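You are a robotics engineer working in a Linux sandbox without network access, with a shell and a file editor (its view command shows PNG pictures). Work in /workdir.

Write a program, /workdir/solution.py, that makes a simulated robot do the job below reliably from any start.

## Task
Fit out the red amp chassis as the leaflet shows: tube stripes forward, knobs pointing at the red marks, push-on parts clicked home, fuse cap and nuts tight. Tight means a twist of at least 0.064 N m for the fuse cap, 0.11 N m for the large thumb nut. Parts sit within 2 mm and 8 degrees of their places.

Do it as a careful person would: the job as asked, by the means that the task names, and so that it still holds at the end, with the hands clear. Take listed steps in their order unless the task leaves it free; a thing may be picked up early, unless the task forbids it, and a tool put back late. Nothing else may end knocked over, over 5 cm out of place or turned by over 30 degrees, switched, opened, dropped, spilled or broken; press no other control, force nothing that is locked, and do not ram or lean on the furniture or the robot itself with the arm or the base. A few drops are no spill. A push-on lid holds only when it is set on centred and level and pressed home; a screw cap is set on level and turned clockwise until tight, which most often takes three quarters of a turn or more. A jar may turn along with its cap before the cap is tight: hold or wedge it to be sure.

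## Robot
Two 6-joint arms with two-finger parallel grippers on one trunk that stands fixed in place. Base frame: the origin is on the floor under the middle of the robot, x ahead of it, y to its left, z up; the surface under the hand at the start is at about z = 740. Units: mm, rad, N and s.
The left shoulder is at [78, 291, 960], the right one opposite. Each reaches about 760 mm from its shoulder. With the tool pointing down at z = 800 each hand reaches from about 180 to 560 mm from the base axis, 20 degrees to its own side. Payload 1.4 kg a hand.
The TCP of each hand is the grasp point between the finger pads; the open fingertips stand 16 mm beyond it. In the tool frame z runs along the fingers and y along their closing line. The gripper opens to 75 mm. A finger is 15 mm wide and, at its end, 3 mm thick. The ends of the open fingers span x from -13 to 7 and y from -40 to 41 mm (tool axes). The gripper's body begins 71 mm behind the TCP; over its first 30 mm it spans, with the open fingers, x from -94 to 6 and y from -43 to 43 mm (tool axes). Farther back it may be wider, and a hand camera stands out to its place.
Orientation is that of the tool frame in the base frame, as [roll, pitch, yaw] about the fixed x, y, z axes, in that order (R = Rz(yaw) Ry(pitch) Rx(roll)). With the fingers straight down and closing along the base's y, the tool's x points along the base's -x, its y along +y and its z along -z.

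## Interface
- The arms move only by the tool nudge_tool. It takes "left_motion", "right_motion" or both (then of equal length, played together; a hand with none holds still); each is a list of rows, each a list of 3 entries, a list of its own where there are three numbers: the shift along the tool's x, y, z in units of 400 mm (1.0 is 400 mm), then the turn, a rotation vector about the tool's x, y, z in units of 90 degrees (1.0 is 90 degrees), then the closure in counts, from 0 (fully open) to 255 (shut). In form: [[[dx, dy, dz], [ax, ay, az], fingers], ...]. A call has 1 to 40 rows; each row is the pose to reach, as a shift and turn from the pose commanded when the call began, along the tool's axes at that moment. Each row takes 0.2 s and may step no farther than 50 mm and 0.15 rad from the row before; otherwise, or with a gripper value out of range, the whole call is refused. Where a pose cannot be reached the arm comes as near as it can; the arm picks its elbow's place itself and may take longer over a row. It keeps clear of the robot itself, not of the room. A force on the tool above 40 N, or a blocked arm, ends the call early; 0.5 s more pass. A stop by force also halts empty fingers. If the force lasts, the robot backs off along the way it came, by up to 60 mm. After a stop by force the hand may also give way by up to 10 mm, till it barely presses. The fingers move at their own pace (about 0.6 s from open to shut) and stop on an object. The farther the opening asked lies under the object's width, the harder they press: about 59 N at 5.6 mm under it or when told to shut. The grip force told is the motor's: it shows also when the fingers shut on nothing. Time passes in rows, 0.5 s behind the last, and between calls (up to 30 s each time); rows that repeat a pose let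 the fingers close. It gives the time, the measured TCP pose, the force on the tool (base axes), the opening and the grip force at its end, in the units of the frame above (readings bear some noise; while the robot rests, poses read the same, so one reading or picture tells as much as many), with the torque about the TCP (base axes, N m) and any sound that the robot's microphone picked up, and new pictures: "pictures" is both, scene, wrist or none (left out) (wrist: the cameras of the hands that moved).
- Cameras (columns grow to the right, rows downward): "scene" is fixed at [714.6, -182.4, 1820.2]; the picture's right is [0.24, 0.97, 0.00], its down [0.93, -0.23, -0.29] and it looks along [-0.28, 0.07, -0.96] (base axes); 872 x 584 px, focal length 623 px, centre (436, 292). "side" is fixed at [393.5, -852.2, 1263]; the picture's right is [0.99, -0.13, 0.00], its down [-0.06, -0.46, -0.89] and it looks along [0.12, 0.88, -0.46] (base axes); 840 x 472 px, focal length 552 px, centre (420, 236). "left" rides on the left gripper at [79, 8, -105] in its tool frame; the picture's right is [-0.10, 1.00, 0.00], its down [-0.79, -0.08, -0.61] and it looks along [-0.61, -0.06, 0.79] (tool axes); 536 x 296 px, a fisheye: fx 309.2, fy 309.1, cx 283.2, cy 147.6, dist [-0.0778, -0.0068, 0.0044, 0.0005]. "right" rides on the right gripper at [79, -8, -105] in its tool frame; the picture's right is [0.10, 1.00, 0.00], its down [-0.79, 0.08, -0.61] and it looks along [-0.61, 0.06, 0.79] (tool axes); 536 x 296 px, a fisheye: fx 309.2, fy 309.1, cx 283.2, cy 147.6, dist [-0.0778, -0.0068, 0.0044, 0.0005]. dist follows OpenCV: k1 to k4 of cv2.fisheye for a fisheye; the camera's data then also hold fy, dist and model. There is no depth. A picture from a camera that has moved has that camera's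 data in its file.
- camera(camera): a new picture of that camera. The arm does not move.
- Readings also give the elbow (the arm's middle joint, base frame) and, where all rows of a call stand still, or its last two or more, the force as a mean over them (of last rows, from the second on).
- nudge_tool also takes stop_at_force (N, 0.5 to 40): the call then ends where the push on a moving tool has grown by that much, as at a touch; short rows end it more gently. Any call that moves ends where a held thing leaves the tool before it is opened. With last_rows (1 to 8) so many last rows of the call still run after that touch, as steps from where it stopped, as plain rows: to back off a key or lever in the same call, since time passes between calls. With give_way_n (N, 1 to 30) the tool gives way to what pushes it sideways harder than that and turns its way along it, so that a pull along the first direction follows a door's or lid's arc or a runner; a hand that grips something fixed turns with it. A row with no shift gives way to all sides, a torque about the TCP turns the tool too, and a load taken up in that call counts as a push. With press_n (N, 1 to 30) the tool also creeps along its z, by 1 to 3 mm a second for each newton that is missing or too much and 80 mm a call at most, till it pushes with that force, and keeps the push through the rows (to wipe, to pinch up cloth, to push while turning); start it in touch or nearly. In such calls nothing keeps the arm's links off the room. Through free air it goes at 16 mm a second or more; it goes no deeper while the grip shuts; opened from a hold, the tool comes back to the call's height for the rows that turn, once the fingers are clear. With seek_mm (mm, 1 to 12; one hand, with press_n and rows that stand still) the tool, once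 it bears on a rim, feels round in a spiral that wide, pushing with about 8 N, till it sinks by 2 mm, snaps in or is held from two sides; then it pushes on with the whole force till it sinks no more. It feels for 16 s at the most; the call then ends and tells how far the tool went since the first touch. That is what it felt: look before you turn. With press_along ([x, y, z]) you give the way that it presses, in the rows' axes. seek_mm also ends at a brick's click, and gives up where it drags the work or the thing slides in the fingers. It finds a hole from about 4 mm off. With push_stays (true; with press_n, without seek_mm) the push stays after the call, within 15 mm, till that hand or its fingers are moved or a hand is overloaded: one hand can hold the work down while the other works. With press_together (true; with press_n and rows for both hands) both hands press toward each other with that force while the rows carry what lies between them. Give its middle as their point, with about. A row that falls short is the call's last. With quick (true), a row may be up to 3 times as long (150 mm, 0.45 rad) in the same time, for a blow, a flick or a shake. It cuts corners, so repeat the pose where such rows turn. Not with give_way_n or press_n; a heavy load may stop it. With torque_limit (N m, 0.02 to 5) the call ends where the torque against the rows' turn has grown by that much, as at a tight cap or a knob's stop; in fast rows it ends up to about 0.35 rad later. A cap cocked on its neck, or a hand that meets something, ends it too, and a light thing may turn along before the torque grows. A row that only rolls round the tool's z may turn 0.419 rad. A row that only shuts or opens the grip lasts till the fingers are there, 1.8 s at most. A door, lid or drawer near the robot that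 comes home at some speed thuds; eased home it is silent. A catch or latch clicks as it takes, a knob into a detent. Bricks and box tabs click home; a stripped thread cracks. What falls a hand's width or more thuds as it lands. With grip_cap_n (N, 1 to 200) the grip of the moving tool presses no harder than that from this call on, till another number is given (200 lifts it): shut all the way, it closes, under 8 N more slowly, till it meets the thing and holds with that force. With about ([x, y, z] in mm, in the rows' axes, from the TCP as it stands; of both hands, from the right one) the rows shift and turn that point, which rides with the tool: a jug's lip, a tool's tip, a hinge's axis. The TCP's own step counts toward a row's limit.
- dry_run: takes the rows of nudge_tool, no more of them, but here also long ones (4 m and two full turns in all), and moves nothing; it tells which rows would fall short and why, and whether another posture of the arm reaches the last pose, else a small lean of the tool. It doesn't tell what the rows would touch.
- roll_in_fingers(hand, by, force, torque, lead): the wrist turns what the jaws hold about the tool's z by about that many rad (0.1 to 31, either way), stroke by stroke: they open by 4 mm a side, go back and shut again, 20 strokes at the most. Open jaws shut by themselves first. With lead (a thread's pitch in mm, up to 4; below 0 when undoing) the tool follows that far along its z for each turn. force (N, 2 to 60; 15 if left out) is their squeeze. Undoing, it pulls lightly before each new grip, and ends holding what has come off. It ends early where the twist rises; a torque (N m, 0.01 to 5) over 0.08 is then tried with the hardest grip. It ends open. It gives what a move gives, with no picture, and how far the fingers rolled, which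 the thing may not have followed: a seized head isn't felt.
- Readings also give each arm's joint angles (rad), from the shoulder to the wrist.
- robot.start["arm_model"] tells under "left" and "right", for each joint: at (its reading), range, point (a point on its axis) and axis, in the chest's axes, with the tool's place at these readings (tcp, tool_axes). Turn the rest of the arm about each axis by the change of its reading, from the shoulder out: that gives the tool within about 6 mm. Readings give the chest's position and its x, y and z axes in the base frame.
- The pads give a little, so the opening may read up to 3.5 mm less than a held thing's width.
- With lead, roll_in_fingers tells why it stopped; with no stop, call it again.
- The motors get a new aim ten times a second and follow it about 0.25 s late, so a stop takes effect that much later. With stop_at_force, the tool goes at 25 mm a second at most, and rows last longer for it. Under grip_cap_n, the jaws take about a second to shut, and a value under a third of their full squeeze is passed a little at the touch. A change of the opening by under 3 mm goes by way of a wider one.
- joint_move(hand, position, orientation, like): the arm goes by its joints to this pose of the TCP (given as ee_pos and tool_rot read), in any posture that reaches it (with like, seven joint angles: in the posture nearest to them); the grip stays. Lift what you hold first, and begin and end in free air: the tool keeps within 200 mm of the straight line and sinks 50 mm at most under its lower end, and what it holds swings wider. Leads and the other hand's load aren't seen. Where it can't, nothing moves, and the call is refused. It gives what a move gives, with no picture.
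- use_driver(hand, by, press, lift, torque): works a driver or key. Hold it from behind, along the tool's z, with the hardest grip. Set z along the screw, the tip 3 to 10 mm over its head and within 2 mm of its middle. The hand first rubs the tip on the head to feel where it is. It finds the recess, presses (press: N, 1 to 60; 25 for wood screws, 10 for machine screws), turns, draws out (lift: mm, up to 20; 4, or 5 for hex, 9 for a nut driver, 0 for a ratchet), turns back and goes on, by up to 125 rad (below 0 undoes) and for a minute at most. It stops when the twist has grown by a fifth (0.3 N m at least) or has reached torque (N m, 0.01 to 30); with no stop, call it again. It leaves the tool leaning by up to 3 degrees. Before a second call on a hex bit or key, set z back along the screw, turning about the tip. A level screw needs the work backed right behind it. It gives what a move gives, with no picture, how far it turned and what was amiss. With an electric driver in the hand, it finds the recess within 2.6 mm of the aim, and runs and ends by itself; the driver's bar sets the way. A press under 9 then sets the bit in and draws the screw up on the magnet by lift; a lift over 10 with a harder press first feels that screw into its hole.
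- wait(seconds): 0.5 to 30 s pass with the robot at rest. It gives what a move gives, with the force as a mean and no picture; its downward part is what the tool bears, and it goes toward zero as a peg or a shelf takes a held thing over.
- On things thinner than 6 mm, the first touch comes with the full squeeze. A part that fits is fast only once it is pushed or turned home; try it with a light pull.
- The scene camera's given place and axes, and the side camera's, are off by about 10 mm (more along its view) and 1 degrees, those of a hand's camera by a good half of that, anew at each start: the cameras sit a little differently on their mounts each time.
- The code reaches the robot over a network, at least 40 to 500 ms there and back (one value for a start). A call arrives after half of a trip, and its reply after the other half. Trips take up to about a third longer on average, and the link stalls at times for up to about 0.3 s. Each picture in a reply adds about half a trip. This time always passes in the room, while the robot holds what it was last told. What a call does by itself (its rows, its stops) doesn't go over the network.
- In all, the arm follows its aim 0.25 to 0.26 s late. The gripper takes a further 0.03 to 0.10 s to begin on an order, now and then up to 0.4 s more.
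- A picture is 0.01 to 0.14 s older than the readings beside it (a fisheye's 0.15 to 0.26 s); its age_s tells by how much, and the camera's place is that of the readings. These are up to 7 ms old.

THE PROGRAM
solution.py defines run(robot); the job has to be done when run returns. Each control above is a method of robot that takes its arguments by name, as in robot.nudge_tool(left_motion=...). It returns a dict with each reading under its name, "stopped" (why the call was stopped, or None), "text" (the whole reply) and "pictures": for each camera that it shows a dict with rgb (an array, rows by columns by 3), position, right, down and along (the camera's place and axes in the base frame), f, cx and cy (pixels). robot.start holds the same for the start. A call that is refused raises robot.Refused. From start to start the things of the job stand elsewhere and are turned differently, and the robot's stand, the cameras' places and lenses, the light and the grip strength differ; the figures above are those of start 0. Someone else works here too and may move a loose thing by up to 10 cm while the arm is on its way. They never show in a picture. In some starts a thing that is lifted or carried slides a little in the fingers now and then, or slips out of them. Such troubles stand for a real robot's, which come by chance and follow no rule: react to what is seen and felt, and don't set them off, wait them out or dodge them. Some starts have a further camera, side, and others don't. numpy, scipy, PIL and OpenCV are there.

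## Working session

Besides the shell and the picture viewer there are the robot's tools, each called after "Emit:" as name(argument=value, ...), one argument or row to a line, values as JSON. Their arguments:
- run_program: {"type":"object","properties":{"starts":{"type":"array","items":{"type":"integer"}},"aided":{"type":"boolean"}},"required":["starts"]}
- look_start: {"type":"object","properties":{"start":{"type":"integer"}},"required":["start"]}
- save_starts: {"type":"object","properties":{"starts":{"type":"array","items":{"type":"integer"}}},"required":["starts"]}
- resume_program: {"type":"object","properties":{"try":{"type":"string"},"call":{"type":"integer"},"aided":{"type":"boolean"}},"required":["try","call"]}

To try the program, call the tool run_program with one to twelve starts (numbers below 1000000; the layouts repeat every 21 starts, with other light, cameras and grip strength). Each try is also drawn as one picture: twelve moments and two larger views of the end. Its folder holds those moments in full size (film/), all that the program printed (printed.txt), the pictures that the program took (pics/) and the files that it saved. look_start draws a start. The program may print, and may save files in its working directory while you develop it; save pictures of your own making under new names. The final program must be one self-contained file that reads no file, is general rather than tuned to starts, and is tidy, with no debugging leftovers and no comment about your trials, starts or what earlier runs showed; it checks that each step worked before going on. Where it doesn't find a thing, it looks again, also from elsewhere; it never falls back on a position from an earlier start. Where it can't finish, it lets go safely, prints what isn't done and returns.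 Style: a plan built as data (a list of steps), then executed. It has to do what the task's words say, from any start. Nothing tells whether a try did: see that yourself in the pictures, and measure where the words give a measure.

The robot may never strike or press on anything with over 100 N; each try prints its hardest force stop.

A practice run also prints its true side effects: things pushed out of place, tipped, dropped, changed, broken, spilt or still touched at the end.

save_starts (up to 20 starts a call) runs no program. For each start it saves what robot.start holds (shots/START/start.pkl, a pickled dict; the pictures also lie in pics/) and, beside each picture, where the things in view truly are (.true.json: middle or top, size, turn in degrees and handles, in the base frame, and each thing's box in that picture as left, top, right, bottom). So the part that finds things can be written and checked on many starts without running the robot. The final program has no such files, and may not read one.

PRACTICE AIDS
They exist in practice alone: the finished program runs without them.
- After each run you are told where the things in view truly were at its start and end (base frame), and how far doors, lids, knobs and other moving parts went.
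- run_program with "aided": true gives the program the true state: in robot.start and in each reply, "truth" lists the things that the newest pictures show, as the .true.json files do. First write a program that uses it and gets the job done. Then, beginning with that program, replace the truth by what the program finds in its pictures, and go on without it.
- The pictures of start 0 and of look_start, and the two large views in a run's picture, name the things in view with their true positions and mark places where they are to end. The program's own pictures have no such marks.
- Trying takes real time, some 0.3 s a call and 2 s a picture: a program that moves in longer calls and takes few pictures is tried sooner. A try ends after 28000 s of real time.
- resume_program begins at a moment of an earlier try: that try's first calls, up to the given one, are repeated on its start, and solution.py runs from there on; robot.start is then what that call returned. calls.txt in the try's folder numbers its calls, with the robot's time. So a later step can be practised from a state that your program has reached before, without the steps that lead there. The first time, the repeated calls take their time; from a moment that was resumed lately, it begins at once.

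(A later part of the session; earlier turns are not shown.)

```bash
cd /workdir && cat src/p9*.py
```

```text
# ---------------------------------------------------------------- handling and fitting

PATIENCE = 1500          # seconds for one step
GENTLE_SQUEEZE, STROKE_SQUEEZE = 15, 33
TIGHT = .18              # N m: well over what the cap and the nuts need
RING_RIMS = [(14.5, 7)]
PROBES = 1.05 * np.sqrt(np.arange(26))[:, None] * turn(Z, np.arange(26) * 137.5 * DEG)[:, :2, X]


class Fitter(Lookout):
    """Takes the parts and fits them."""

    def __init__(self, robot, plan):
        super().__init__(robot, [step.kind for step in plan])
        self.plan, self.step = plan, None

    def undone(self):
        return [step for step in self.plan if all(part.fitted is not step for part in self.world.parts)]

    def behind(self):
        """Whether the part of an earlier step has come loose."""
        return any(step in self.undone() for step in self.plan[:self.plan.index(self.step)])

    def seat(self, step):
        return self.world.chassis.pose @ shift(*step.place)

    @staticmethod
    def ready(part):
        """Whether a part may go straight to its seat: its marks must be known, and the little jewel be taken squarely."""
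        return part.known and (upright(part.pose) or part.shape is not JEWEL)

    def goal(self, step, part):
        """The part's seat or, till it is ready for that, a stand on which its marks should face the robot."""
        if self.ready(part):
            return Goal(self.seat(step), step.hover, bool(step.turns))
        arm = min(self.arms, key=lambda arm: length(arm.root()[:3, 3] - part.middle))
        spot = put_down(part.shape, self.planner.stand([arm], part))
        return Goal(spot @ turn(Z, np.arctan2(*(spot - arm.root())[1::-1, 3])))

    def fit(self, step):
        """Do one step of the plan, through as many grips and tries as it takes, unless an earlier one comes undone."""
        part = next((part for part in self.world.parts if part.shape is step.kind and self.over_seat(step, part.pose)), None)
        pictures, holder, tries, troubled, begun, self.step = [], None, 0, False, self.clock, step
        for _ in range(25):
            if self.clock > begun + PATIENCE:
                break
            place = None
            try:
                if troubled:
                    holder, troubled = self.recover(holder, step), False
                if not holder:
                    if self.behind():
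                        return
                    if not (part in self.world.parts and self.over_seat(step, part.pose)):
                        part = self.find(step.kind, part, pictures)
                    pictures, place = [], part.middle
                    move = self.planner.plan_pick(part, self.goal(step, part))
                    holder, tries = move.arm, 2 * (move.target is None)
                    self.pick(part, move, step)
                move = self.planner.plan_carry(holder, self.goal(step, part), tries < 2 and not self.behind())
                place = move.target[:3, 3]
                if move.final and self.ready(part):
                    tries += 1
                    self.hover(holder, move.target, step.hover)
                    target = self.insert(holder, move.target, step.rims)
                    part.fitted = step
                    step.fasten(self, holder, step, target)
                    return self.check(holder, step, part)
                self.hover(holder, move.target, 25)
                pictures, holder = [self.set_down(holder, move.target)], None
            except Trouble as trouble:
                print(f"{step.name}: {trouble}")
                troubled = True
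                self.world.failures += [place] * (place is not None)
                if part:
                    part.fitted = None
        raise Lost(f"the {step.name} does not go on")

    @property
    def clock(self):
        return max(arm.reading["time_s"] for arm in self.arms)

    def over_seat(self, step, pose):
        """Whether a part at this pose would rest on its seat."""
        off = (pose - self.seat(step))[:3, 3]
        return length(off[:2]) < 6 and -8 < off[Z] < step.rims[0][0] + 2

    def recover(self, arm, step):
        """Get clear after some trouble. Gives the arm if it still holds its part."""
        if not (arm and arm.part):
            return None
        part, pose = arm.part, arm.pose() @ arm.held
        if self.holds(arm):
            height = (pose - self.seat(step))[Z, 3]
            if self.lifts(arm, step.hover - height if height > -15 else 20):
                return arm
        part.pose, arm.part = pose, None
        if not self.over_seat(step, pose):
            self.world.parts.remove(part)
        self.let_go(arm, part)
        return None

    # -- taking and putting down

    @staticmethod
    def holds(arm):
        return arm.opening > min(.55 * arm.width, arm.width - 4.5)

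    def lifts(self, arm, height):
        """Take the held part up. Gives whether it came along."""
        self.rise(arm, height)
        if (arm.pose_at(arm.aim) - arm.pose())[Z, 3] < 12:
            return True
        arm.relax()
        return False

    def pick(self, part, move, step):
        arm, kind, seated = move.arm, part.shape, self.over_seat(step, part.pose)
        part.missed = [*part.missed, part.pose @ move.grasp]
        self.go(arm, self.planner.standoff(arm, part.pose @ move.grasp, move.width + move.room), move.width + move.room + 1)
        arm.settle(tolerance=3)
        picture, others = self.look(arm), [other for other in self.world.parts if other is not part]
        cov = resting_spread(part, 1.5, 1.2, .7)
        scan = Scan(picture, self.world, others, part.middle, self.world.over_deck(part.middle) and not seated)
        pose, score = best_near([scan], kind, part.pose, cov)
        if score < .15 * kind.least and len(part.missed) == 1:
            raise Trouble("it is no longer where it was")
        part.pose = pose
        refine(part, [picture], self.world, cov)
        hand, arm.width = part.pose @ move.grasp, move.width
        arm.slide(hand)
        arm.settle(hand)
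        arm.shut(kind.squeeze if upright(part.pose) or kind.extent > 35 else GENTLE_SQUEEZE)
        if self.holds(arm) and arm.opening < move.width + 3:
            arm.part, arm.held, arm.taken = part, squared(kind, inverse(arm.pose()) @ part.pose), part.pose
            arm.width = min(move.width, arm.opening + 2)
            part.doubt(2 if upright(part.pose) else 6)
            part.latched = seated
            lifted, part.latched = self.lifts(arm, step.hover if seated else 30), False
            if lifted:
                part.missed, part.score = part.missed[:-1], max(part.score, 2 * kind.least)
                return
            arm.part = None
        elif seated and not self.holds(arm):
            self.world.parts.remove(part)
        self.let_go(arm, part)
        raise Trouble("it did not come up in the fingers")

    def hover(self, arm, target, height):
        """Bring the held part over a target, and look where the hand has got to."""
        self.go(arm, shift(z=height) @ target @ inverse(arm.held))
        if not self.holds(arm):
            raise Trouble("it has slipped out of the fingers")
        arm.settle(tolerance=3)
        self.look(arm)

    def set_down(self, arm, target):
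        """Stand or lay the held part on the bench or in a ring. Gives a picture of it there."""
        part, grasp = arm.part, inverse(arm.held)
        if part.shape in (POWER, RECTIFIER) and in_holder(part.shape, target):
            with suppress(Astray):
                target = self.insert(arm, target, RING_RIMS)
            heights = [min(self.height(arm, target) - 4, 2), -4]
        else:
            arm.settle(shift(z=24) @ target @ grasp, 1)
            heights = 12, 4, -4
        for height in heights:
            arm.slide(shift(z=height) @ target @ grasp, speed=3)
            if (arm.pose() - arm.pose_at(arm.aim))[Z, 3] > 4.5:
                break
        self.release(arm)
        part.pose, part.missed = put_down(part.shape, shift(*(part.pose - target)[:2, 3]) @ target), []
        part.doubt(2 if upright(target) else 10)
        return self.look(arm)

    def release(self, arm):
        arm.relax(2 * arm.part.latched)
        part, arm.part.pose, arm.part = arm.part, arm.pose() @ arm.held, None
        self.let_go(arm, part)

    def let_go(self, arm, part):
        opening = self.planner.widest(arm, part, max(arm.width, arm.opening))
        arm.open_to(opening)
        arm.slide(self.planner.standoff(arm, arm.pose(), opening))

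    # -- fitting

    @staticmethod
    def height(arm, target):
        """How far the held part's underside still is over its target."""
        hull = arm.part.shape.hull
        return carry(arm.pose() @ arm.held, hull[hull[:, Z] == 0])[:, Z].max() - target[Z, 3]

    def insert(self, arm, target, rims):
        """Lower the held part into its place, finding the way in at each rim. Gives the target as it was felt."""
        above, arm.clicked = shift(z=rims[0][0] + 4) @ target @ inverse(arm.held), False
        if not upright(arm.taken):
            arm.shut(arm.part.shape.squeeze)
        arm.slide(above)
        for _ in range(2):
            arm.settle(above)
            self.look(arm)
            if length((arm.pose() @ arm.held - target)[:2, 3]) < .8:
                break
        for rim, sunk in rims:
            target = self.probe(arm, target, rim, sunk)
        return target

    def probe(self, arm, target, rim, sunk):
        """Dip the held part at places ever farther from its target, till it sinks past a rim."""
        kind, grasp, rests, undone = arm.part.shape, inverse(arm.held), [], self.undone()

        def dip(before, place):
            level = np.median(rests) if rests else rim
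            bottom = min(level - 7, sunk - 3)
            stops = [(before, level + 3)] * 2 + [(place, height) for height in (level + 3, level + 3, level + .5, level - 3, bottom, bottom)]
            arm.send(arm.solve(np.array([shift(*xy, height) @ target @ grasp for xy, height in stops])))
            if self.undone() != undone:
                raise Trouble("a part that was fitted has come loose")
            return self.height(arm, target)

        arm.slide(shift(z=rim + 4) @ target @ grasp, speed=6)
        for before, place in zip(np.vstack([PROBES[:1], PROBES]), PROBES):
            rests.append(dip(before, place))
            if arm.clicked or rests[-1] < sunk:
                return shift(*place) @ target
            if len(rests) >= 7 and np.ptp(rests) > (rim - sunk) / 2:
                deepest = PROBES[:len(rests)][np.array(rests) < min(rests) + np.ptp(rests) / 4].mean(0)
                dip(place, deepest)
                return shift(*deepest) @ target
        if kind.hole and rim > kind.middle[Z]:
            arm.part.odds = arm.part.odds - (3, 0)
        raise Astray("it does not find its way in")

    def push_home(self, arm, step, target, forces=(4, 8, 14, 20, 25)):
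        """Press ever harder till something clicks."""
        for force in forces:
            if not (arm.clicked or self.behind()):
                arm.press([arm.aim] * 2, target[:3, 3], force)
        arm.send(arm.aim)
        return arm.clicked and not self.behind()

    def click(self, arm, step, target):
        arm.slide(shift(z=-2) @ target @ inverse(arm.held), speed=3)
        if not self.push_home(arm, step, target):
            arm.part.doubt(25)
            raise Trouble("it does not click home")
        self.release(arm)

    def click_from_above(self, arm, step, target):
        """For a part that the fingers may not take all the way: if need be, let go and press on its top."""
        part = arm.part
        self.push_home(arm, step, target, (4, 8))
        self.release(arm)
        tips = hand_balls(0, 0)[:, :3]
        hand = framed(arm.pose()[:3, :3], (0, 0, 0))
        lowest = carry(hand, tips[tips[:, Z] > 15])
        tip = np.average(lowest, 0, np.exp(-lowest[:, Z]))
        hand = shift(*target[:3, 3] - tip + (0, 0, step.kind.height)) @ hand
        if not arm.clicked:
            arm.shut(20)
            arm.slide(shift(z=20) @ hand, shift(z=8) @ hand)
            arm.settle(shift(z=7) @ hand)
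            arm.slide(shift(z=-3) @ hand, speed=2)
            part.latched = self.push_home(arm, step, target)
            arm.slide(shift(z=30) @ hand)
        if not arm.clicked:
            raise Trouble("it does not click home")

    def leave(self, arm, step, target):
        """For a part that only rests in its place."""
        arm.slide(shift(z=max(step.rims[0][0] - 15, -3)) @ target @ inverse(arm.held), speed=3)
        if self.height(arm, target) > step.rims[0][1]:
            raise Trouble("it does not go down into its place")
        self.release(arm)

    def screw(self, arm, step, target):
        """Start the part on its thread and turn it clockwise, stroke by stroke, till it stands up to the twist."""
        part, grasp, height = arm.part, inverse(arm.held), self.height(arm, target)
        first, last = self.planner.stroke(arm, target)

        def angle():
            middle = (first + last) / 2
            return middle + heading(turn(Z, -middle) @ inverse(target) @ arm.pose_at(arm.aim) @ inverse(grasp))

        def sweep(end, up=0):
            angles = np.linspace(angle(), end, int(abs(end - angle()) / .125) + 2)
            return arm.solve(shift(z=height + up) @ target @ turn(Z, angles) @ grasp)

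        for aside in np.diff(PROBES[::3], axis=0):
            arm.press(sweep(last), target[:3, 3], 3)
            arm.send(sweep(last))
            height = self.height(arm, target)
            arm.slide(shift(z=10) @ arm.pose_at(arm.aim), speed=3)
            if height < step.rims[0][1] - 4.5:
                raise Trouble("it slides past its thread")
            if self.height(arm, target) < height + 4:
                break
            target = shift(*aside) @ target
            arm.send(sweep(first, 10))
            arm.slide(shift(z=-12) @ arm.pose_at(arm.aim), speed=3)
        else:
            raise Trouble("the thread does not take")
        arm.send(sweep(last))
        arm.part, part.pose, stops, turns = None, shift(z=height) @ target, 0, 0
        for _ in range(int(2 * step.turns * 2 * np.pi / (first - last)) + 4):
            try:
                arm.open_to(arm.width + 9)
                arm.send(sweep(first))
                arm.shut(STROKE_SQUEEZE)
                arm.send(sweep(last), torque_limit=TIGHT * (1 + stops / 3 * (turns < .6 * step.turns)))
                stops = 0
            except Tight:
                stops += 1
            except Trouble as trouble:
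                print(f"{step.name}: {trouble}")
            stroke = (first - angle()) / (2 * np.pi)
            turns, height = turns + stroke, max(height - .65 * stroke, 0)
            tight = stops >= (2 if turns > .6 * step.turns else 4)
            if tight:
                break
        arm.relax()
        self.let_go(arm, part)
        if not tight:
            raise Trouble("it does not get tight")

    def check(self, arm, step, part):
        """Look whether the part sits in its place and faces the right way."""
        kind, seat, world = step.kind, self.seat(step), self.world
        if kind.keyed:
            part.pose, part.odds, pictures = seat, np.zeros(len(part.odds)), [self.look(arm)]
            part.odds[np.r_[-4:5] % len(part.odds)] = 1.5
            cov = recast(spread((.4, .2, .4), (1, 1, 2.5)) + spread((2.5, 0, 0) if kind is GUARD else (0, 0, 8 * (kind is KNOB)), 0),
                         shift(*kind.middle))
            for count in (2, 3, 4):
                pictures.append(self.look_closely(arm, part, pictures))
                others = [other for other in world.parts if other is not part]
                scans = [Scan(picture, world, others, part.middle) for picture in pictures]
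                part.pose, score = best_near(scans, kind, part.pose, cov)
                refine(part, pictures[-1 - (count == 2):], world, cov)
                off = inverse(seat) @ part.pose
                turned = abs(wrapped(heading(off) * 2) / 2 if kind is GUARD else heading(off))
                seated = carry(off, kind.hull[kind.hull[:, Z] == 0])[:, Z].max() < 4.5
                if part.within(5) > .8 and turned < 4 * DEG and seated:
                    break
            if not (part.known and turned < 5.5 * DEG and seated):
                raise Trouble("it does not sit as the leaflet shows")
        part.pose = seat

    def finish(self):
        """Put down whatever is held and take the hands away."""
        for arm in self.arms:
            if arm.part and self.holds(arm):
                target = self.planner.plan_carry(arm, Goal(self.planner.free_spot([arm], arm.part)), False).target
                self.go(arm, shift(z=20) @ target @ inverse(arm.held))
                self.set_down(arm, target)
        self.park()


# ---------------------------------------------------------------- the plan

@dataclass(eq=False)
class Step:
    name: str
    kind: Kind
    place: tuple          # of the part's origin on the chassis
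    hover: float          # from how far over that place it is lowered
    rims: list            # the heights at which it has to find its way in, each with the one under which it is in
    fasten: object
    turns: float = 0      # that its thread takes


PLAN = [
    Step("first preamp tube", PREAMP, (TUBE_ROW, NOVALS[1], 810.3), 23, [(9, 3.8)], Fitter.click),
    Step("second preamp tube", PREAMP, (TUBE_ROW, NOVALS[0], 810.3), 23, [(9, 3.8)], Fitter.click),
    Step("first shield", SHIELD, (TUBE_ROW, NOVALS[1], DECK), 74, [(55, 47), (11.7, 4)], Fitter.click),
    Step("second shield", SHIELD, (TUBE_ROW, NOVALS[0], DECK), 74, [(55, 47), (11.7, 4)], Fitter.click),
    Step("rectifier", RECTIFIER, (TUBE_ROW, OCTALS[2], 806.5), 29, [(15.5, 8.4)], Fitter.click),
    Step("first power tube", POWER, (TUBE_ROW, OCTALS[0], 806.5), 29, [(15.5, 8.4)], Fitter.click),
    Step("second power tube", POWER, (TUBE_ROW, OCTALS[1], 806.5), 29, [(15.5, 8.4)], Fitter.click),
    Step("first knob", KNOB, (PANEL_ROW, SHAFTS[2], 807), 26, [(13, 5.5)], Fitter.click),
    Step("second knob", KNOB, (PANEL_ROW, SHAFTS[1], 807), 26, [(13, 5.5)], Fitter.click),
    Step("third knob", KNOB, (PANEL_ROW, SHAFTS[0], 807), 26, [(13, 5.5)], Fitter.click),
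    Step("fuse", FUSE, (PANEL_ROW, FUSE_HOLDER, 805), 32, [(19, 14)], Fitter.leave),
    Step("pilot jewel", JEWEL, (PANEL_ROW, LAMP, 807.5), 20, [(7, 3)], Fitter.click_from_above),
    Step("fuse cap", CAP, (PANEL_ROW, FUSE_HOLDER, 818), 31, [(6, 4)], Fitter.screw, 3),
    Step("guard", GUARD, (TUBE_ROW, np.mean(POSTS), 914.5), 25, [(9.5, 5)], Fitter.leave),
    Step("first thumb nut", NUT, (TUBE_ROW, POSTS[0], 925.5), 21, [(7.5, 6)], Fitter.screw, 6.2),
    Step("second thumb nut", NUT, (TUBE_ROW, POSTS[1], 925.5), 21, [(7.5, 6)], Fitter.screw, 6.2),
]


def run(robot):
    fitter = Fitter(robot, PLAN)
    try:
        fitter.begin()
        for _ in range(2 * len(PLAN)):
            for step in fitter.undone()[:1]:
                fitter.fit(step)
    except (Lost, Trouble, robot.Refused) as reason:
        print(f"Stopped: {reason}.")
    try:
        fitter.finish()
    except (Trouble, robot.Refused) as reason:
        print(f"Could not clear the hands: {reason}.")
    print("Not done:", ", ".join(step.name for step in fitter.undone()) or "nothing")
```

```bash
cd /workdir && cat src/p5*.py
```

```text
# ---------------------------------------------------------------- the arms

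SHAKE = np.array([1, 1, -1.3, 1.5, 2, 3]) * DEG
SHAKE_DECAY = np.array([.6, -.5, .4, -.3, .23, -.16, .1, -.06, 0])
FRICTION = np.array([.18, .33, .24, .2, .2, .2]) * DEG
JOINT_PLAY = np.array([.15, .06, .08, .15, .2, .3]) * DEG
ARM_ERRORS = np.r_[np.array([1.5, .8, .8, 2.5, 2.5, 3]) * DEG, 30, 30, 2.5]
STAND_LEAN = turn(Y, -.84 * DEG)
OPEN = 75


def finger_edges(opening):
    samples = []
    for side in (1, -1):
        corners = np.array([(6, 23.2, -49.4), (6, 7.3, -11), (6, 2.55, 16), (6, 0, 16), (-6.9, 0, 16), (-38, 0, -28)])
        corners = (corners + (0, opening / 2 + .33, 0)) * (1, side, 1)
        for first, inward, step in ((0, (0, -side, 0), 4), (1, (0, -side, 0), 3.4), (2, (0, 0, -1), .9),
                                    (3, (0, side, 0), 4), (4, (1, 0, 0), 4)):
            samples.append(straight(corners[first], corners[first + 1], inward, "finger", "behind", step))
    return np.vstack(samples)


class Arm:
    """One arm. Its joint angles are the true ones: the readings plus offsets that the pictures show."""

    def __init__(self, robot, hand, world):
        self.robot, self.hand, self.world, self.side = robot, hand, world, SIDE[hand]
        self.reading = robot.start
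        self.command = self.read_pose()
        self.closure = round(255 * (1 - min(self.opening, OPEN) / OPEN))
        self.errors, self.errors_cov = np.zeros(15), np.diag(np.r_[ARM_ERRORS, np.zeros(6)] ** 2)
        self.finger_mount, self.mount_cov, self.mount_found = CAMERA[hand], spread(.4, 5), False
        self.sightings, self.awkward = [], []
        self.local = np.eye(4)
        self.bias, self.drag = np.zeros((2, 6))
        self.aim = self.joints()
        self.part = self.held = self.width = self.taken = None
        self.clicked = False

    # -- where it is

    def read_pose(self):
        axes = Rotation.from_euler("xyz", self.reading[self.hand + "_tool_rot"]).as_matrix()
        return framed(axes, self.reading[self.hand + "_ee_pos"] - SHOULDER[self.hand])

    @property
    def opening(self):
        return self.reading[self.hand + "_opening"]

    @property
    def mount(self):
        return self.finger_mount @ twist(self.errors[9:])

    def root(self, errors=None):
        return self.world.base @ shift(*SHOULDER[self.hand] + (self.errors if errors is None else errors)[6:9]) @ STAND_LEAN

    def offsets(self, q):
        return self.errors[:6] + sag(q)

    def joints(self, read_pose=None):
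        read = backward(self.read_pose() if read_pose is None else read_pose)
        return read + self.offsets(read)

    def pose_at(self, q):
        return self.local @ self.root() @ forward(q)

    def wrist_at(self, q):
        return self.local @ self.root() @ joint_frames(q)[3]

    def room(self, q, balls, enough):
        """The least gap, up to enough, round the wrist and round balls that go with the hand."""
        solids = self.world.solids([self.part])
        return np.minimum(solids.clearance(self.pose_at(q), balls, enough), solids.clearance(self.wrist_at(q), WRIST_MOTOR, enough))

    def pose(self):
        return self.pose_at(self.joints())

    def solve(self, poses):
        return backward(inverse(self.local @ self.root()) @ poses)

    def leeway(self, q):
        """Like that of any arm, but less near postures that this one failed to reach."""
        return np.min([leeway(q), leeway(q - self.errors[:6]), *(length(q - other) / 3 for other in self.awkward)], 0)

    # -- its camera

    def picture(self):
        """A new picture, with the camera where the joints put it and the fingers masked."""
        now = self.read_pose()
        for _ in range(3):
            picture = Picture(self.robot.camera(camera=self.hand)["pictures"][self.hand])
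            before, now = now, shift(*-SHOULDER[self.hand]) @ picture.told @ inverse(CAMERA[self.hand])
            if length((now - before)[:3, 3]) < 1.2:
                break
        picture.joints = backward(now) + sag(backward(now))
        pose = self.camera_at(picture.joints, self.errors)
        slopes = np.transpose([untwist(inverse(pose) @ self.camera_at(picture.joints, self.errors + step))
                               for step in np.eye(15) * 1e-5]) * 1e5
        picture.play = slopes[:, :6] * JOINT_PLAY ** 2 @ slopes[:, :6].T + spread(.06, .4)
        picture.assume(pose, picture.play + 2 * slopes @ self.errors_cov @ slopes.T)
        self.cover_fingers(picture)
        return picture

    def camera_at(self, q, errors):
        return self.root(errors) @ forward(q + errors[:6]) @ self.finger_mount @ twist(errors[9:])

    def cover_fingers(self, picture):
        half = self.opening / 2
        pieces = [[(x, y, -71) for x in (-94, 8) for y in np.linspace(-45, 45, 7)] + [(8, y, -101) for y in (-45, 0, 45)]]
        for side in (1, -1):
            for corners in (PAD[[0, 1, 2, 6]], PAD[2:]):
                rim = np.linspace(corners, np.roll(corners, -1, 0), 6).reshape(-1, 2)
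                pieces.append([(x, side * (half + y), z) for x, z in rim for y in (0, finger_thickness(z))])
        for piece in pieces:
            pixels = picture.project(carry(inverse(self.mount), piece))
            cv2.fillConvexPoly(picture.covered, cv2.convexHull(np.round(pixels).astype(np.int32)), 1)
        picture.covered = cv2.dilate(picture.covered, np.ones((7, 7), np.uint8))

    def find_mount(self):
        """Find how the camera sits on the hand from the outline of the open fingers."""
        picture = Picture(self.robot.camera(camera=self.hand)["pictures"][self.hand])
        fingers = Body(Fixture(finger_edges(self.opening), []), np.eye(4), spread(1e-3, 1e-2))
        picture.assume(CAMERA[self.hand], spread(.4, 6))
        steps = np.arange(-15, 15.1, 1.5)
        mounts = CAMERA[self.hand] @ shift(*grid(steps, steps, np.arange(-21, 22, 3)).T)
        picture.pose = mounts[picture.agreement(fingers.shape.samples, inverse(mounts)).argmax()]
        [(count, good)] = adjust(picture, [fingers])
        self.mount_found = good > .3 * count
        if self.mount_found:
            self.finger_mount, self.mount_cov = picture.pose, picture.cov + spread(.05, .3)
        return self.mount_found

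    def learn(self, picture):
        """Refit the arm's errors with one more picture whose camera pose has been measured."""
        pose, information = picture.evidence()
        weight = np.linalg.inv(np.linalg.cholesky(np.linalg.inv(information) + picture.play))
        self.sightings.append((picture.joints, pose, weight))
        joints, poses, weights = (np.array(column) for column in zip(*self.sightings))
        mount_weight = np.linalg.inv(np.linalg.cholesky(self.mount_cov))

        def misses(errors):
            seen = weights @ untwist(inverse(self.camera_at(joints, errors)) @ poses)[..., None]
            return np.r_[seen.ravel(), errors[:9] / ARM_ERRORS, mount_weight @ errors[9:]]

        fit = least_squares(misses, self.errors, loss="soft_l1", f_scale=2, x_scale="jac")
        self.aim = self.aim + (fit.x - self.errors)[:6]
        self.errors, self.errors_cov = fit.x, np.linalg.inv(fit.jac.T @ fit.jac)

    def anchor(self, picture):
        """Until the next long move, take the hand to be where this picture shows it."""
        self.local = picture.pose @ inverse(self.camera_at(picture.joints, self.errors))

    # -- moving it

    def balls(self):
        balls = hand_balls(self.opening, self.opening)
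        return np.vstack([balls, part_balls(self.part.shape, self.held)]) if self.part else balls

    def take(self, reply):
        before, self.reading = self.pose(), reply
        for sound in re.findall("snap|click|pop", "".join(re.findall("heard:.*", reply["text"]))):
            self.clicked = sound != "pop"
            if self.part and (self.clicked or self.part.latched):
                self.part.latched = self.clicked
            elif not self.clicked:
                self.world.loosen(np.vstack(carry(np.array([before, self.pose()]), self.balls()[:, :3])))
        if reply["stopped"]:
            self.awkward += [self.aim] * bool(re.search("blocked|force", reply["stopped"]))
            self.command, self.aim = self.read_pose(), self.joints()
            self.bias, self.drag = np.zeros((2, 6))
            raise (Tight if "torque" in reply["stopped"] else Trouble)(reply["stopped"])

    def send(self, rows, push=0, lead=True, **options):
        """Go through rows of joint angles, 0.2 s each, leading them by the joints' friction; push is added to press with."""
        rows, drags, poses = np.reshape(rows, (-1, 6)), [], [self.command]
        for step in np.diff([self.aim, *rows], axis=0):
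            self.drag = np.clip(self.drag + step / (.06 * DEG), -1, 1) * lead
            drags.append(self.drag * FRICTION)
        for pose in forward(np.clip(rows + drags + push + self.bias - self.offsets(rows), LOWEST + .003, HIGHEST - .003)):
            step = untwist(inverse(poses[-1]) @ pose)
            count = int(max(length(step[:3]) / .145, length(step[3:]) / 48)) + 1
            poses += list(poses[-1] @ twist(np.linspace(0, step, count + 1)[1:-1])) + [pose]
        for first in range(1, len(poses), 40):
            batch = np.array(poses[first:first + 40])
            motion = [[(step[3:] / 400).tolist(), (step[:3] / (90 * DEG)).tolist(), self.closure]
                      for step in untwist(inverse(self.command) @ batch)]
            self.command, self.aim = batch[-1], rows[-1]
            self.take(self.robot.nudge_tool(**{self.hand + "_motion": motion}, pictures="none", **options))
            if "out of reach" in self.reading["text"]:
                self.synchronise()
                if first + 40 < len(poses) or length((self.pose() - self.pose_at(rows[-1]))[:3, 3]) > 8:
                    self.awkward.append(rows[-1])
                    raise Blocked("the arm falls short")
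                self.aim = rows[-1]

    def shake(self, q):
        """Go to joint angles by ever smaller swings, which leave the joints in the middle of their friction and play."""
        self.send(q + SHAKE_DECAY[:, None] * SHAKE, lead=False)

    def synchronise(self):
        """Make the commanded pose a known one."""
        position, angles = self.reading[self.hand + "_ee_pos"], self.reading[self.hand + "_tool_rot"]
        self.command = self.read_pose()
        try:
            self.take(self.robot.joint_move(hand=self.hand, position=list(position), orientation=list(angles),
                                            like=list(self.reading[self.hand + "_joint angles"])))
        except self.robot.Refused:
            self.command = self.read_pose()
        self.aim = self.joints(self.command)
        self.bias, self.drag = np.zeros((2, 6))

    def follow(self, path, speed=40):
        """Go along a dense path of joint angles, at up to speed mm a row; what is gripped but not carried is let go."""
        if self.closure == 255 and self.opening > 2 and not self.part:
            self.open_to(self.opening + 9)
        poses = forward(path)
        steps = untwist(inverse(poses[:-1]) @ poses[1:])
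        way = np.r_[0, np.cumsum(np.maximum(length(steps[:, 3:]), 330 * length(steps[:, :3])) + 1e-6)]
        marks = np.linspace(0, way[-1], 200)
        pace = np.minimum(speed, 3 + np.sqrt(14 * np.minimum(marks, way[-1] - marks)))
        clock = np.r_[0, np.cumsum(np.diff(marks) / pace[1:])]
        stops = np.interp(np.linspace(0, clock[-1], int(clock[-1]) + 2)[1:], clock, marks)
        self.send(resampled(path, way, stops))
        if np.abs(self.aim - self.joints()).max() > 12 * DEG:
            self.synchronise()
            raise Trouble("the arm is not where it was sent")

    def line(self, start, end):
        """The joint angles along a straight line of the tool."""
        step = untwist(inverse(start) @ end)
        count = int(max(length(step[3:]) / 5, length(step[:3]) / .03)) + 2
        return self.solve(start @ twist(np.linspace(0, step, count)))

    def slide(self, *poses, speed=12):
        """Move the tool in straight lines through poses."""
        poses = [self.pose_at(self.aim), *poses]
        self.follow(np.vstack([self.line(*pair) for pair in zip(poses, poses[1:])]), speed)

    def settle(self, pose=None, tolerance=.8):
        """Come to rest on a pose, or on the one last aimed at."""
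        q = self.aim if pose is None else self.solve(pose)
        for gain in (.9, .6, .6):
            self.shake(q)
            miss = untwist(inverse(self.pose()) @ self.pose_at(q))
            if length(miss[3:]) < tolerance and length(miss[:3]) < .6 * DEG:
                return
            self.bias = self.bias + gain * np.clip(q - self.joints(), -1.5 * DEG, 1.5 * DEG)
        if length(miss[3:]) > 5:
            self.awkward.append(q)
            self.synchronise()
            raise Trouble("the hand is held off its place")

    def press(self, rows, point, force):
        """Go through rows of joint angles while pressing down at a point."""
        root, rows = inverse(self.local @ self.root()), np.array(rows)
        self.send(rows, joint_torques(rows, carry(root, [point])[0], root[:3, :3] @ (0, 0, -force)) / STIFFNESS)

    def relax(self, down=0):
        """Stop pushing on whatever the hand touches, but for aiming some mm further down."""
        self.send(self.solve(shift(z=-down) @ self.pose()), lead=False)

    def open_to(self, opening):
        self.closure = int(np.clip(255 * (1 - opening / OPEN), 0, 255))
        self.send(self.aim, grip_cap_n=200)

    def shut(self, squeeze):
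        self.closure = 255
        self.send([self.aim] * 3, grip_cap_n=squeeze)
```

```bash
cd /workdir && cat src/p6*.py
```

```text
# ---------------------------------------------------------------- grasps, regrasps and paths

SPINS = np.arange(24) * 15 * DEG
ROLLED = (np.arange(24)[:, None] + np.arange(24)) % 24
NEVER = 1e3
REGRASP_COST, TOO_HARD = 6, 50
FINGER_ROOM, TIGHT_ROOM = 11, 6


def on_pad(points):
    """How far inside a finger's face points of the tool's frame lie."""
    return np.array([cv2.pointPolygonTest(PAD, (float(x), float(z)), True) for x, _, z in points])


def squared(kind, held):
    """How a part lies in the hand once the pads have turned its axis into their plane and pushed it to the middle."""
    axis = held[:3, Z]
    pivot = held[:3, 3] + axis * np.clip(((0, 0, 8) - held[:3, 3]) @ axis, 0, kind.height)
    if abs(axis[Y]) > .75:
        return shift(y=-carry(held, [kind.middle])[0, Y]) @ held
    swing = np.cross(axis, unit(axis * (1, 0, 1)))
    return shift(y=-pivot[Y]) @ about(shift(*pivot), twist(np.r_[unit(swing) * np.arcsin(length(swing)), 0, 0, 0])) @ held


class Grasps:
    """The ways to hold a kind of part: poses[spin, hold] is the tool in the part's frame."""

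    def __init__(self, kind):
        holds, costs, widths, pitches = [], [], [], []
        for grip in kind.grips:
            band, width, spins = grip.band, grip.width, grip.spins
            levels = np.arange(0, kind.height + .1, 1.)
            in_band = (levels >= band[0]) & (levels <= band[1])
            wider = (np.interp(levels, kind.levels, kind.radii) > width / 2 + .4) & ~in_band
            heights = {max(band[1] - 12, np.mean(band)), min(band[0] + 12, np.mean(band))}
            slants = [slant * DEG for slant in range(-180, 181, 10) if grip.slants[0] <= abs(slant) <= grip.slants[1]]
            for pitch, height, depth, aside in grid(slants, sorted(heights), kind.depths, kind.asides):
                corner = 4 * np.sin(2 * pitch) * (depth > 9 and kind.height < 22)
                hold = pointing((aside, 0, height), 0, pitch) @ shift(1.5 + max(8 - depth, 0) / 4 - corner, 0, -depth)
                axis = carry(inverse(hold), np.outer(levels, (0, 0, 1)) + (aside, 0, 0))
                inside = on_pad(axis)
                touch = (inside[in_band] > 1.5).sum()
                wanted = min(band[1] - band[0], 22)
                if touch < min(6, wanted) or (inside[wider] > -2.5).any() or axis[:, Z].min() < kind.radius - 64:
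                    continue
                cost = 2 * max(1 - touch / wanted, 0) + (max(depth - 4, 0) / 8) ** 2 + abs(aside) / 50
                holds.append(hold), widths.append(width), pitches.append(pitch)
                costs.append([cost if spins is None or round(spin / DEG) in spins else NEVER for spin in SPINS])
        self.poses = turn(Z, SPINS)[:, None] @ np.array(holds)
        self.cost, self.widths, self.pitches = np.transpose(costs), np.array(widths), np.array(pitches)


@dataclass(eq=False)
class Goal:
    """Where a part is to go, from how high it must be lowered, and whether it is to be screwed on there."""
    pose: np.ndarray
    lift: float = 25
    screwed: bool = False

    def rate(self, costs, poses):
        """From the costs of the hand's poses at each spin, those of arriving with them."""
        pitch = np.arccos(np.clip(-poses[..., Z, Z], -1, 1)) / DEG
        strokes = np.cumprod([np.roll(costs, k, 0) < costs.min(0) + 2.5 for k in range(1, 13)], 0).sum(0)
        turning = np.where(strokes > 2, 30 / np.maximum(strokes, 1), NEVER) * self.screwed
        return costs + turning + 1.5 * (pitch / 45) ** 2 + (np.maximum(pitch - 42, 0) / 6) ** 2 + NEVER * (pitch > 57)


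@dataclass(eq=False)
class Move:
    """A grasp and where it takes the part: to its goal, or to a rest at which to take a new grip."""
    cost: float
    arm: Arm
    grasp: np.ndarray
    width: float
    target: np.ndarray
    final: bool
    room: float = FINGER_ROOM


class Planner:
    def __init__(self, world, arms):
        self.world, self.arms = world, arms
        self.grasps, self.rng = {}, np.random.default_rng(0)

    def grasps_of(self, kind):
        if kind not in self.grasps:
            self.grasps[kind] = Grasps(kind)
        return self.grasps[kind]

    def pose_costs(self, arm, poses, width, part, lift=25, room=FINGER_ROOM):
        """How awkward each tool pose is, for the joints and for the room round the hand. Lying parts may be nudged."""
        world, balls, q = self.world, hand_balls(width, width + room), arm.solve(poses)
        slack = np.minimum(arm.leeway(q), arm.leeway(arm.solve(shift(z=lift) @ poses)))
        costs = np.where((slack > .015) & (poses[:, Z, Z] < -.25), 3 * np.maximum(1 - slack / .2, 0) ** 2 + 6 * np.maximum(1 - slack / .08, 0), NEVER)
        lying = [other for other in world.parts if other is not part and not upright(other.pose)]
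        firm, upper = world.solids([world.floor, part, *lying]), balls[:, Z] < -30
        checks = [(Solids([world.floor]), balls, 2.5, 12), (firm, balls[upper], 10, 12), (firm, balls[~upper], 7, 12), (firm, WRIST_MOTOR, 10, 12)]
        for solids, balls, wanted, hardness in checks + [(Solids([other]), balls, 4, 1.5) for other in lying]:
            left = np.flatnonzero(costs < NEVER)
            gap = solids.clearance(arm.wrist_at(q[left]) if balls is WRIST_MOTOR else poses[left], balls, wanted)
            costs[left] += np.where(gap > -7, 5 * (1 - np.maximum(gap, 0) / wanted) ** 2 - hardness * np.minimum(gap, 0), NEVER)
        return costs

    def rest_costs(self, arm, part, rest, lift=25, spins=slice(None)):
        """The cost of every grasp of a part at a pose."""
        grasps = self.grasps_of(part.shape)
        costs = np.full(grasps.cost.shape, NEVER)
        for width in set(grasps.widths):
            chosen = np.zeros(costs.shape, bool)
            chosen[spins] = grasps.widths == width
            costs[chosen] = self.pose_costs(arm, rest @ grasps.poses[chosen], width, part, lift)
        return costs

    def free_spot(self, arms, part):
        """An open, level place within easy reach of these arms."""
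        if part.shape is GUARD:
            return put_down(GUARD, shift(*GUARD.holders[0][0]))
        places = grid(np.arange(-190, 120, 15), np.arange(-465, 466, 15), [BOARD + 6])
        edge = np.abs((np.abs(places[:, :2] - (-50, 0)) - (160, 360)).max(1))
        solids = self.world.solids([self.world.floor, part])
        room = np.minimum(solids.distance(places), solids.distance(places + (0, 0, 60)))
        strain = np.max([np.abs(length(places[:, :2] - arm.root()[:2, 3]) - 350) for arm in arms], 0)
        need = part.shape.height / 2 + 20
        merit = np.minimum(room, 90) - strain / 5 - 3 * np.maximum(need - edge, 0) - (NEVER if part.shape is FUSE else 25) * ~on_board(places)
        place = places[np.argmax(merit - 15 * self.world.failed(places, 40))]
        return shift(*place[:2], floor_under(place))

    def stand(self, arms, part):
        """Where to stand a part upright; a big tube, which easily falls, in a free ring."""
        if part.shape in (POWER, RECTIFIER) and all(arm.side < 0 for arm in arms):
            solids = self.world.solids([self.world.floor, self.world.board, part])
            rings = np.c_[BIG_RINGS, [BOARD] * len(BIG_RINGS)]
            rooms = np.minimum(*(solids.distance(rings + (0, 0, up)) for up in (10, 60))) * (self.world.failed(rings, 10) < 2)
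            if rooms.max() > 28:
                return shift(*rings[np.argmax(np.minimum(rooms, 60) - rings[:, X] / 5 - NEVER * (rooms <= 28))])
        return self.free_spot(arms, part)

    def rests(self, arms, part):
        """The poses in which a part may be put down, each with its extra cost."""
        kind, spots = part.shape, (self.stand(arms, part), self.free_spot(arms, part))
        tilts = kind.tilts if 180 in kind.tilts else kind.tilts[:2]
        return [(put_down(kind, spots[tilt > 0] @ turn(Z, angle) @ turn(Y, tilt * DEG) @ shift(*-kind.middle)), min(tilt, 2))
                for tilt in tilts for angle in (SPINS[::2] if tilt % 180 else [0])]

    def choices(self, arms, part, goal, regrasps):
        """Where the part may be taken next: the poses, what the rest of the way costs, and per arm the cost of each grasp there."""
        grasps, turns = self.grasps_of(part.shape), ROLLED[:1] if part.shape.keyed else ROLLED
        tables = np.array([goal.rate(self.rest_costs(arm, part, goal.pose, goal.lift), grasps.poses)[turns] for arm in arms])
        targets, onward = goal.pose @ turn(Z, SPINS[:len(turns)]), np.zeros(len(turns))
        if regrasps:
            rests = self.rests(arms, part)
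            targets = np.concatenate([targets] + [put_down(part.shape, rest @ turn(Z, SPINS)) for rest, _ in rests])
            tables = np.concatenate([tables] + [[self.rest_costs(arm, part, rest, spins=slice(None, None, 1 if abs(rest[Z, Z]) > .99 else 12))[ROLLED]
                                                 for arm in arms] for rest, _ in rests], 1)
            extras = np.repeat([REGRASP_COST + extra for _, extra in rests], len(SPINS))
            onward = np.r_[onward, np.full(len(extras), NEVER)]
            for _ in range(regrasps):
                holding = (tables + onward[:, None, None]).min(1, keepdims=True) + grasps.cost
                onward[len(turns):] = extras + (tables[:, len(turns):] + holding).min((0, 2, 3))
        return targets, onward, tables, len(turns)

    def effort(self, part):
        """How hard it is to take a part and to stand it up."""
        costs = min((self.rest_costs(arm, part, part.pose) + self.grasps_of(part.shape).cost).min() for arm in self.arms)
        return min(costs, 20) + 3 * (not upright(part.pose)) + 10 * part.shape.least / part.score

    def plan_pick(self, part, goal):
        """The grasp that begins the cheapest way to the goal."""
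        grasps, moves = self.grasps_of(part.shape), []
        here = {arm: self.rest_costs(arm, part, part.pose) + grasps.cost + part.shunned(grasps.poses) for arm in self.arms}
        able = [arm for arm in self.arms if here[arm].min() < TOO_HARD]
        for arms, regrasps in [([arm], regrasps) for regrasps in (0, 3) for arm in able] + [(self.arms, 3)] * bool(able):
            if regrasps and min(move.cost for move in moves) < min(here[arm].min() for arm in arms) + REGRASP_COST * len(arms) ** 2 + 4:
                continue
            targets, onward, tables, finals = self.choices(arms, part, goal, regrasps)
            costs = tables + onward[:, None, None] + np.array([here[arm] for arm in arms])[:, None]
            arm, way, spin, hold = np.unravel_index(costs.argmin(), costs.shape)
            moves.append(Move(costs.min(), arms[arm], grasps.poses[spin, hold], grasps.widths[hold], targets[way], way < finals))
        best = min(moves, key=lambda move: move.cost, default=None)
        easiest = min(costs.min() for costs in here.values())
        if easiest > REGRASP_COST and part.shape is not GUARD:
            fetch = self.plan_fetch(min(self.arms, key=lambda arm: length(arm.root()[:3, 3] - part.middle)), part)
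            fetch.cost += REGRASP_COST
            best = fetch if fetch.cost < min(easiest, TOO_HARD) else best
        if not best or best.cost >= NEVER:
            raise Blocked(f"no way to take the {part.shape.name}")
        return best

    def rough_grasps(self, arm, part, settings):
        """The grasps, widths and costs for rows of yaw, pitch, roll (in degrees), height on the part and depth."""
        kind, (yaw, pitch, roll, height, depth) = part.shape, settings.T
        axes = inverse(part.pose) @ pointing(part.pose[:3, 3], yaw * DEG, pitch * DEG) @ turn(X, roll * DEG)
        grasps, skew = shift(z=height) @ axes @ shift(z=-depth), np.abs(np.arcsin(np.clip(axes[:, Z, Y], -1, 1)))
        costs, widths = np.full(len(grasps), NEVER), np.zeros(len(grasps))
        usable = ((skew < 32 * DEG) | (kind.height < 30)) & (arm.leeway(arm.solve(part.pose @ grasps)) > .015)
        x, y, z = np.moveaxis(np.float32(carry(inverse(grasps[usable]), kind.hull)), -1, 0)
        between = np.abs(y) * ((x < 7) & (z < 17) & (x > -8 + .7 * (z - 16)))
        widths[usable] = 2 * np.ceil(between.max(1))
        bulge = widths[usable] - 2 * (between * ((np.abs(x + 1) < 8) & (np.abs(z - depth[usable, None]) < 8))).max(1)
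        costs[usable] = np.minimum(bulge, 8) + NEVER * (z.min(1) < -60)
        costs += 6 * np.sin(2 * skew) ** 2 + ((depth - 5) / 3.5) ** 2 + np.abs(height - kind.height / 2) / 15 + part.shunned(grasps)
        for width in set(widths[costs < NEVER]):
            chosen = (widths == width) & (costs < NEVER)
            costs[chosen] += self.pose_costs(arm, part.pose @ grasps[chosen], width, part, 15, TIGHT_ROOM)
        return grasps, widths, costs

    def plan_fetch(self, arm, part):
        """A rough grasp, perhaps askew and with little room, to get a part out of a corner."""
        kind, rng = part.shape, np.random.default_rng(0)
        bands = np.array([grip.band for grip in kind.grips])
        low, high = (19, kind.height - 12) if kind.height > 50 else (bands.min() + 2, bands.max() - 2)
        limits = np.array([(-360, -55, -60, low, 5), (360, 60, 60, high, 13)])
        settings = rng.uniform(*limits, (12000, 5))
        for scatter in (1, .7, .4, 0):
            grasps, widths, costs = self.rough_grasps(arm, part, settings)
            order = np.argsort(costs)[:25]
            nearby = settings[order] + scatter * rng.normal(size=(40, 25, 5)) * (9, 5, 5, kind.height / 15, 1.5)
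            settings = np.vstack([settings[order], np.clip(nearby.reshape(-1, 5), *limits)])
        return Move(costs.min(), arm, grasps[order[0]], widths[order[0]], None, False, TIGHT_ROOM)

    def plan_carry(self, arm, goal, straight=True):
        """Where best to take the held part; unless straight, not yet to its goal."""
        part, grasp, rng = arm.part, inverse(arm.held), np.random.default_rng(0)
        swings = turn(Z, rng.uniform(-np.pi, np.pi, 900) * (part.shape is not GUARD))
        if part.shape.extent < 35:
            swings = swings @ twist(rng.normal(size=(900, 6)) * (.6, .6, 0, 0, 0, 0))
        attitude = framed(arm.taken[:3, :3], (0, 0, 0)) @ shift(*-part.shape.middle)
        targets = put_down(part.shape, self.free_spot([arm], part) @ swings @ attitude)
        costs = self.pose_costs(arm, targets @ grasp, arm.width, part, room=TIGHT_ROOM) + TOO_HARD - 15 * targets[:, Z, Z]
        best = Move(costs.min(), arm, grasp, arm.width, targets[costs.argmin()], False)
        for arms, regrasps in ([arm], 0), ([arm], 3), (self.arms, 3):
            if best.cost > REGRASP_COST * len(arms) ** 2 + 3:
                targets, onward, _, finals = self.choices(arms, part, goal, regrasps)
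                poses = targets @ grasp
                costs = goal.rate(self.pose_costs(arm, poses[:finals], arm.width, part, goal.lift), poses[:finals]) + NEVER * (not straight)
                costs = np.r_[costs, self.pose_costs(arm, poses[finals:], arm.width, part, room=TIGHT_ROOM) + onward[finals:]]
                if costs.min() < best.cost:
                    best = Move(costs.min(), arm, grasp, arm.width, targets[costs.argmin()], costs.argmin() < finals)
        if best.cost >= NEVER:
            raise Blocked(f"nowhere to put the {part.shape.name}")
        return best

    def stroke(self, arm, target):
        """Between which angles the held part can be turned at its target."""
        angles = np.arange(-40, 41) * 5 * DEG
        costs = self.pose_costs(arm, target @ turn(Z, angles) @ inverse(arm.held), arm.width, arm.part, 8)
        free = costs < costs[37:41].min() + 2.5
        first, last = angles[40 + np.cumprod(free[41:]).sum()], angles[40 - max(np.cumprod(free[39::-1]).sum(), 4)]
        first = min(first, max(last + 170 * DEG, 0))
        return first, max(last, first - 170 * DEG)

    def margins(self, arm, path, wanted=20):
        """The share of the wanted clearance that each point of a path has to spare; near its ends less is wanted."""
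        gaps = arm.room(path, arm.balls(), wanted + 1)
        way = np.r_[0, np.cumsum(length(np.diff(arm.pose_at(path)[:, :3, 3], axis=0)))]
        needed = np.minimum(wanted, np.minimum(gaps[0] + way / 8, gaps[-1] + (way[-1] - way) / 8) - 1)
        return (gaps - needed) / np.maximum(needed, 5)

    def route(self, arm, goal):
        """A clear path of joint angles from where the arm is."""
        def raised(q, height):
            pose = arm.pose_at(q)
            lifts = shift(z=np.linspace(0, max(height - pose[Z, 3], 0), 4)[1:])
            lowest = np.minimum(np.maximum(LOWEST + .08, [-9, -9, STRAIGHT_ELBOW + .3, -9, -9, -9]), q)
            return list(np.clip(arm.solve(lifts @ pose), lowest, np.maximum(HIGHEST - .08, q)))

        def rated(corners):
            way = np.r_[0, np.cumsum(np.abs(np.diff(corners, axis=0)) @ (45, 45, 35, 25, 20, 12) + 1e-6)]
            path = resampled(corners, way, np.linspace(0, way[-1], int(way[-1]) + 3))
            margins = self.margins(arm, path)
            return margins.min(), margins.argmin(), path

        options = [[arm.aim, goal]]
        options += [[arm.aim, *raised(arm.aim, height), *raised(goal, height)[::-1], goal]
                    for height in (830, 880, 930, 980, 1030, 1080)]
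        options += [[arm.aim, *raised(arm.aim, height), np.array([arm.aim[0], .1, 1.5, 1.2, 0, arm.aim[5]]),
                     np.array([goal[0], .1, 1.5, 1.2, 0, goal[5]]), *raised(goal, height)[::-1], goal] for height in (0, 900, 1000)]
        best = -np.inf, 0, None
        for corners in options:
            if best[0] < 0:
                best = max(best, rated(corners), key=lambda entry: entry[0])
        for bend in self.rng.normal(size=(150, 6)) * (.06, .08, .1, .12, .12, .12):
            margin, worst, path = best
            if margin > -.15:
                break
            bent = path + np.outer(np.interp(range(len(path)), (0, worst, len(path) - 1), (0, 1, 0)), bend)
            if (arm.leeway(bent) >= np.minimum(arm.leeway(path), .03)).all():
                best = max(best, rated(bent), key=lambda entry: entry[0])
        if best[0] < -.6:
            raise Blocked("no clear way for the arm")
        return best[2]

    def standoff(self, arm, pose, opening):
        """The best pose from which to come to a grasp in a straight line, or to which to leave it."""
        ways = unit(np.array([(0, 0, up) - (1 - up) * pose[:3, Z] for up in (.5, 1, 0)] + [-pose[:3, Z] * (1, 1, .3)]))
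        distances = np.arange(10, 101, 10)
        poses = shift(*(ways[:, None] * distances[:, None]).reshape(-1, 3).T) @ pose
        gaps = self.world.solids().clearance(poses, hand_balls(opening, opening), 16).reshape(len(ways), -1)
        strain = 100 * np.maximum(.03 - arm.leeway(arm.solve(poses)), 0).reshape(gaps.shape)
        merit = np.minimum.accumulate(np.minimum(gaps, 6) - strain, 1) + gaps / 2 - distances / 40 - NEVER * (distances < 40)
        return poses[merit.argmax()]

    def widest(self, arm, part, width):
        """How far the fingers may open to let go of a part."""
        openings = np.minimum(width + np.array([7, 9, 11, 13, 16, 19, 22]), OPEN)
        poses = shift(z=np.array([0, 10, 20])) @ arm.pose()
        gaps = [self.world.solids([part, self.world.floor]).clearance(poses, hand_balls(opening, opening), 12).min() for opening in openings]
        return openings[np.minimum((openings - width) / 2 - 1.5, np.array(gaps) + max(3 - gaps[0], 0)).argmax()]
```

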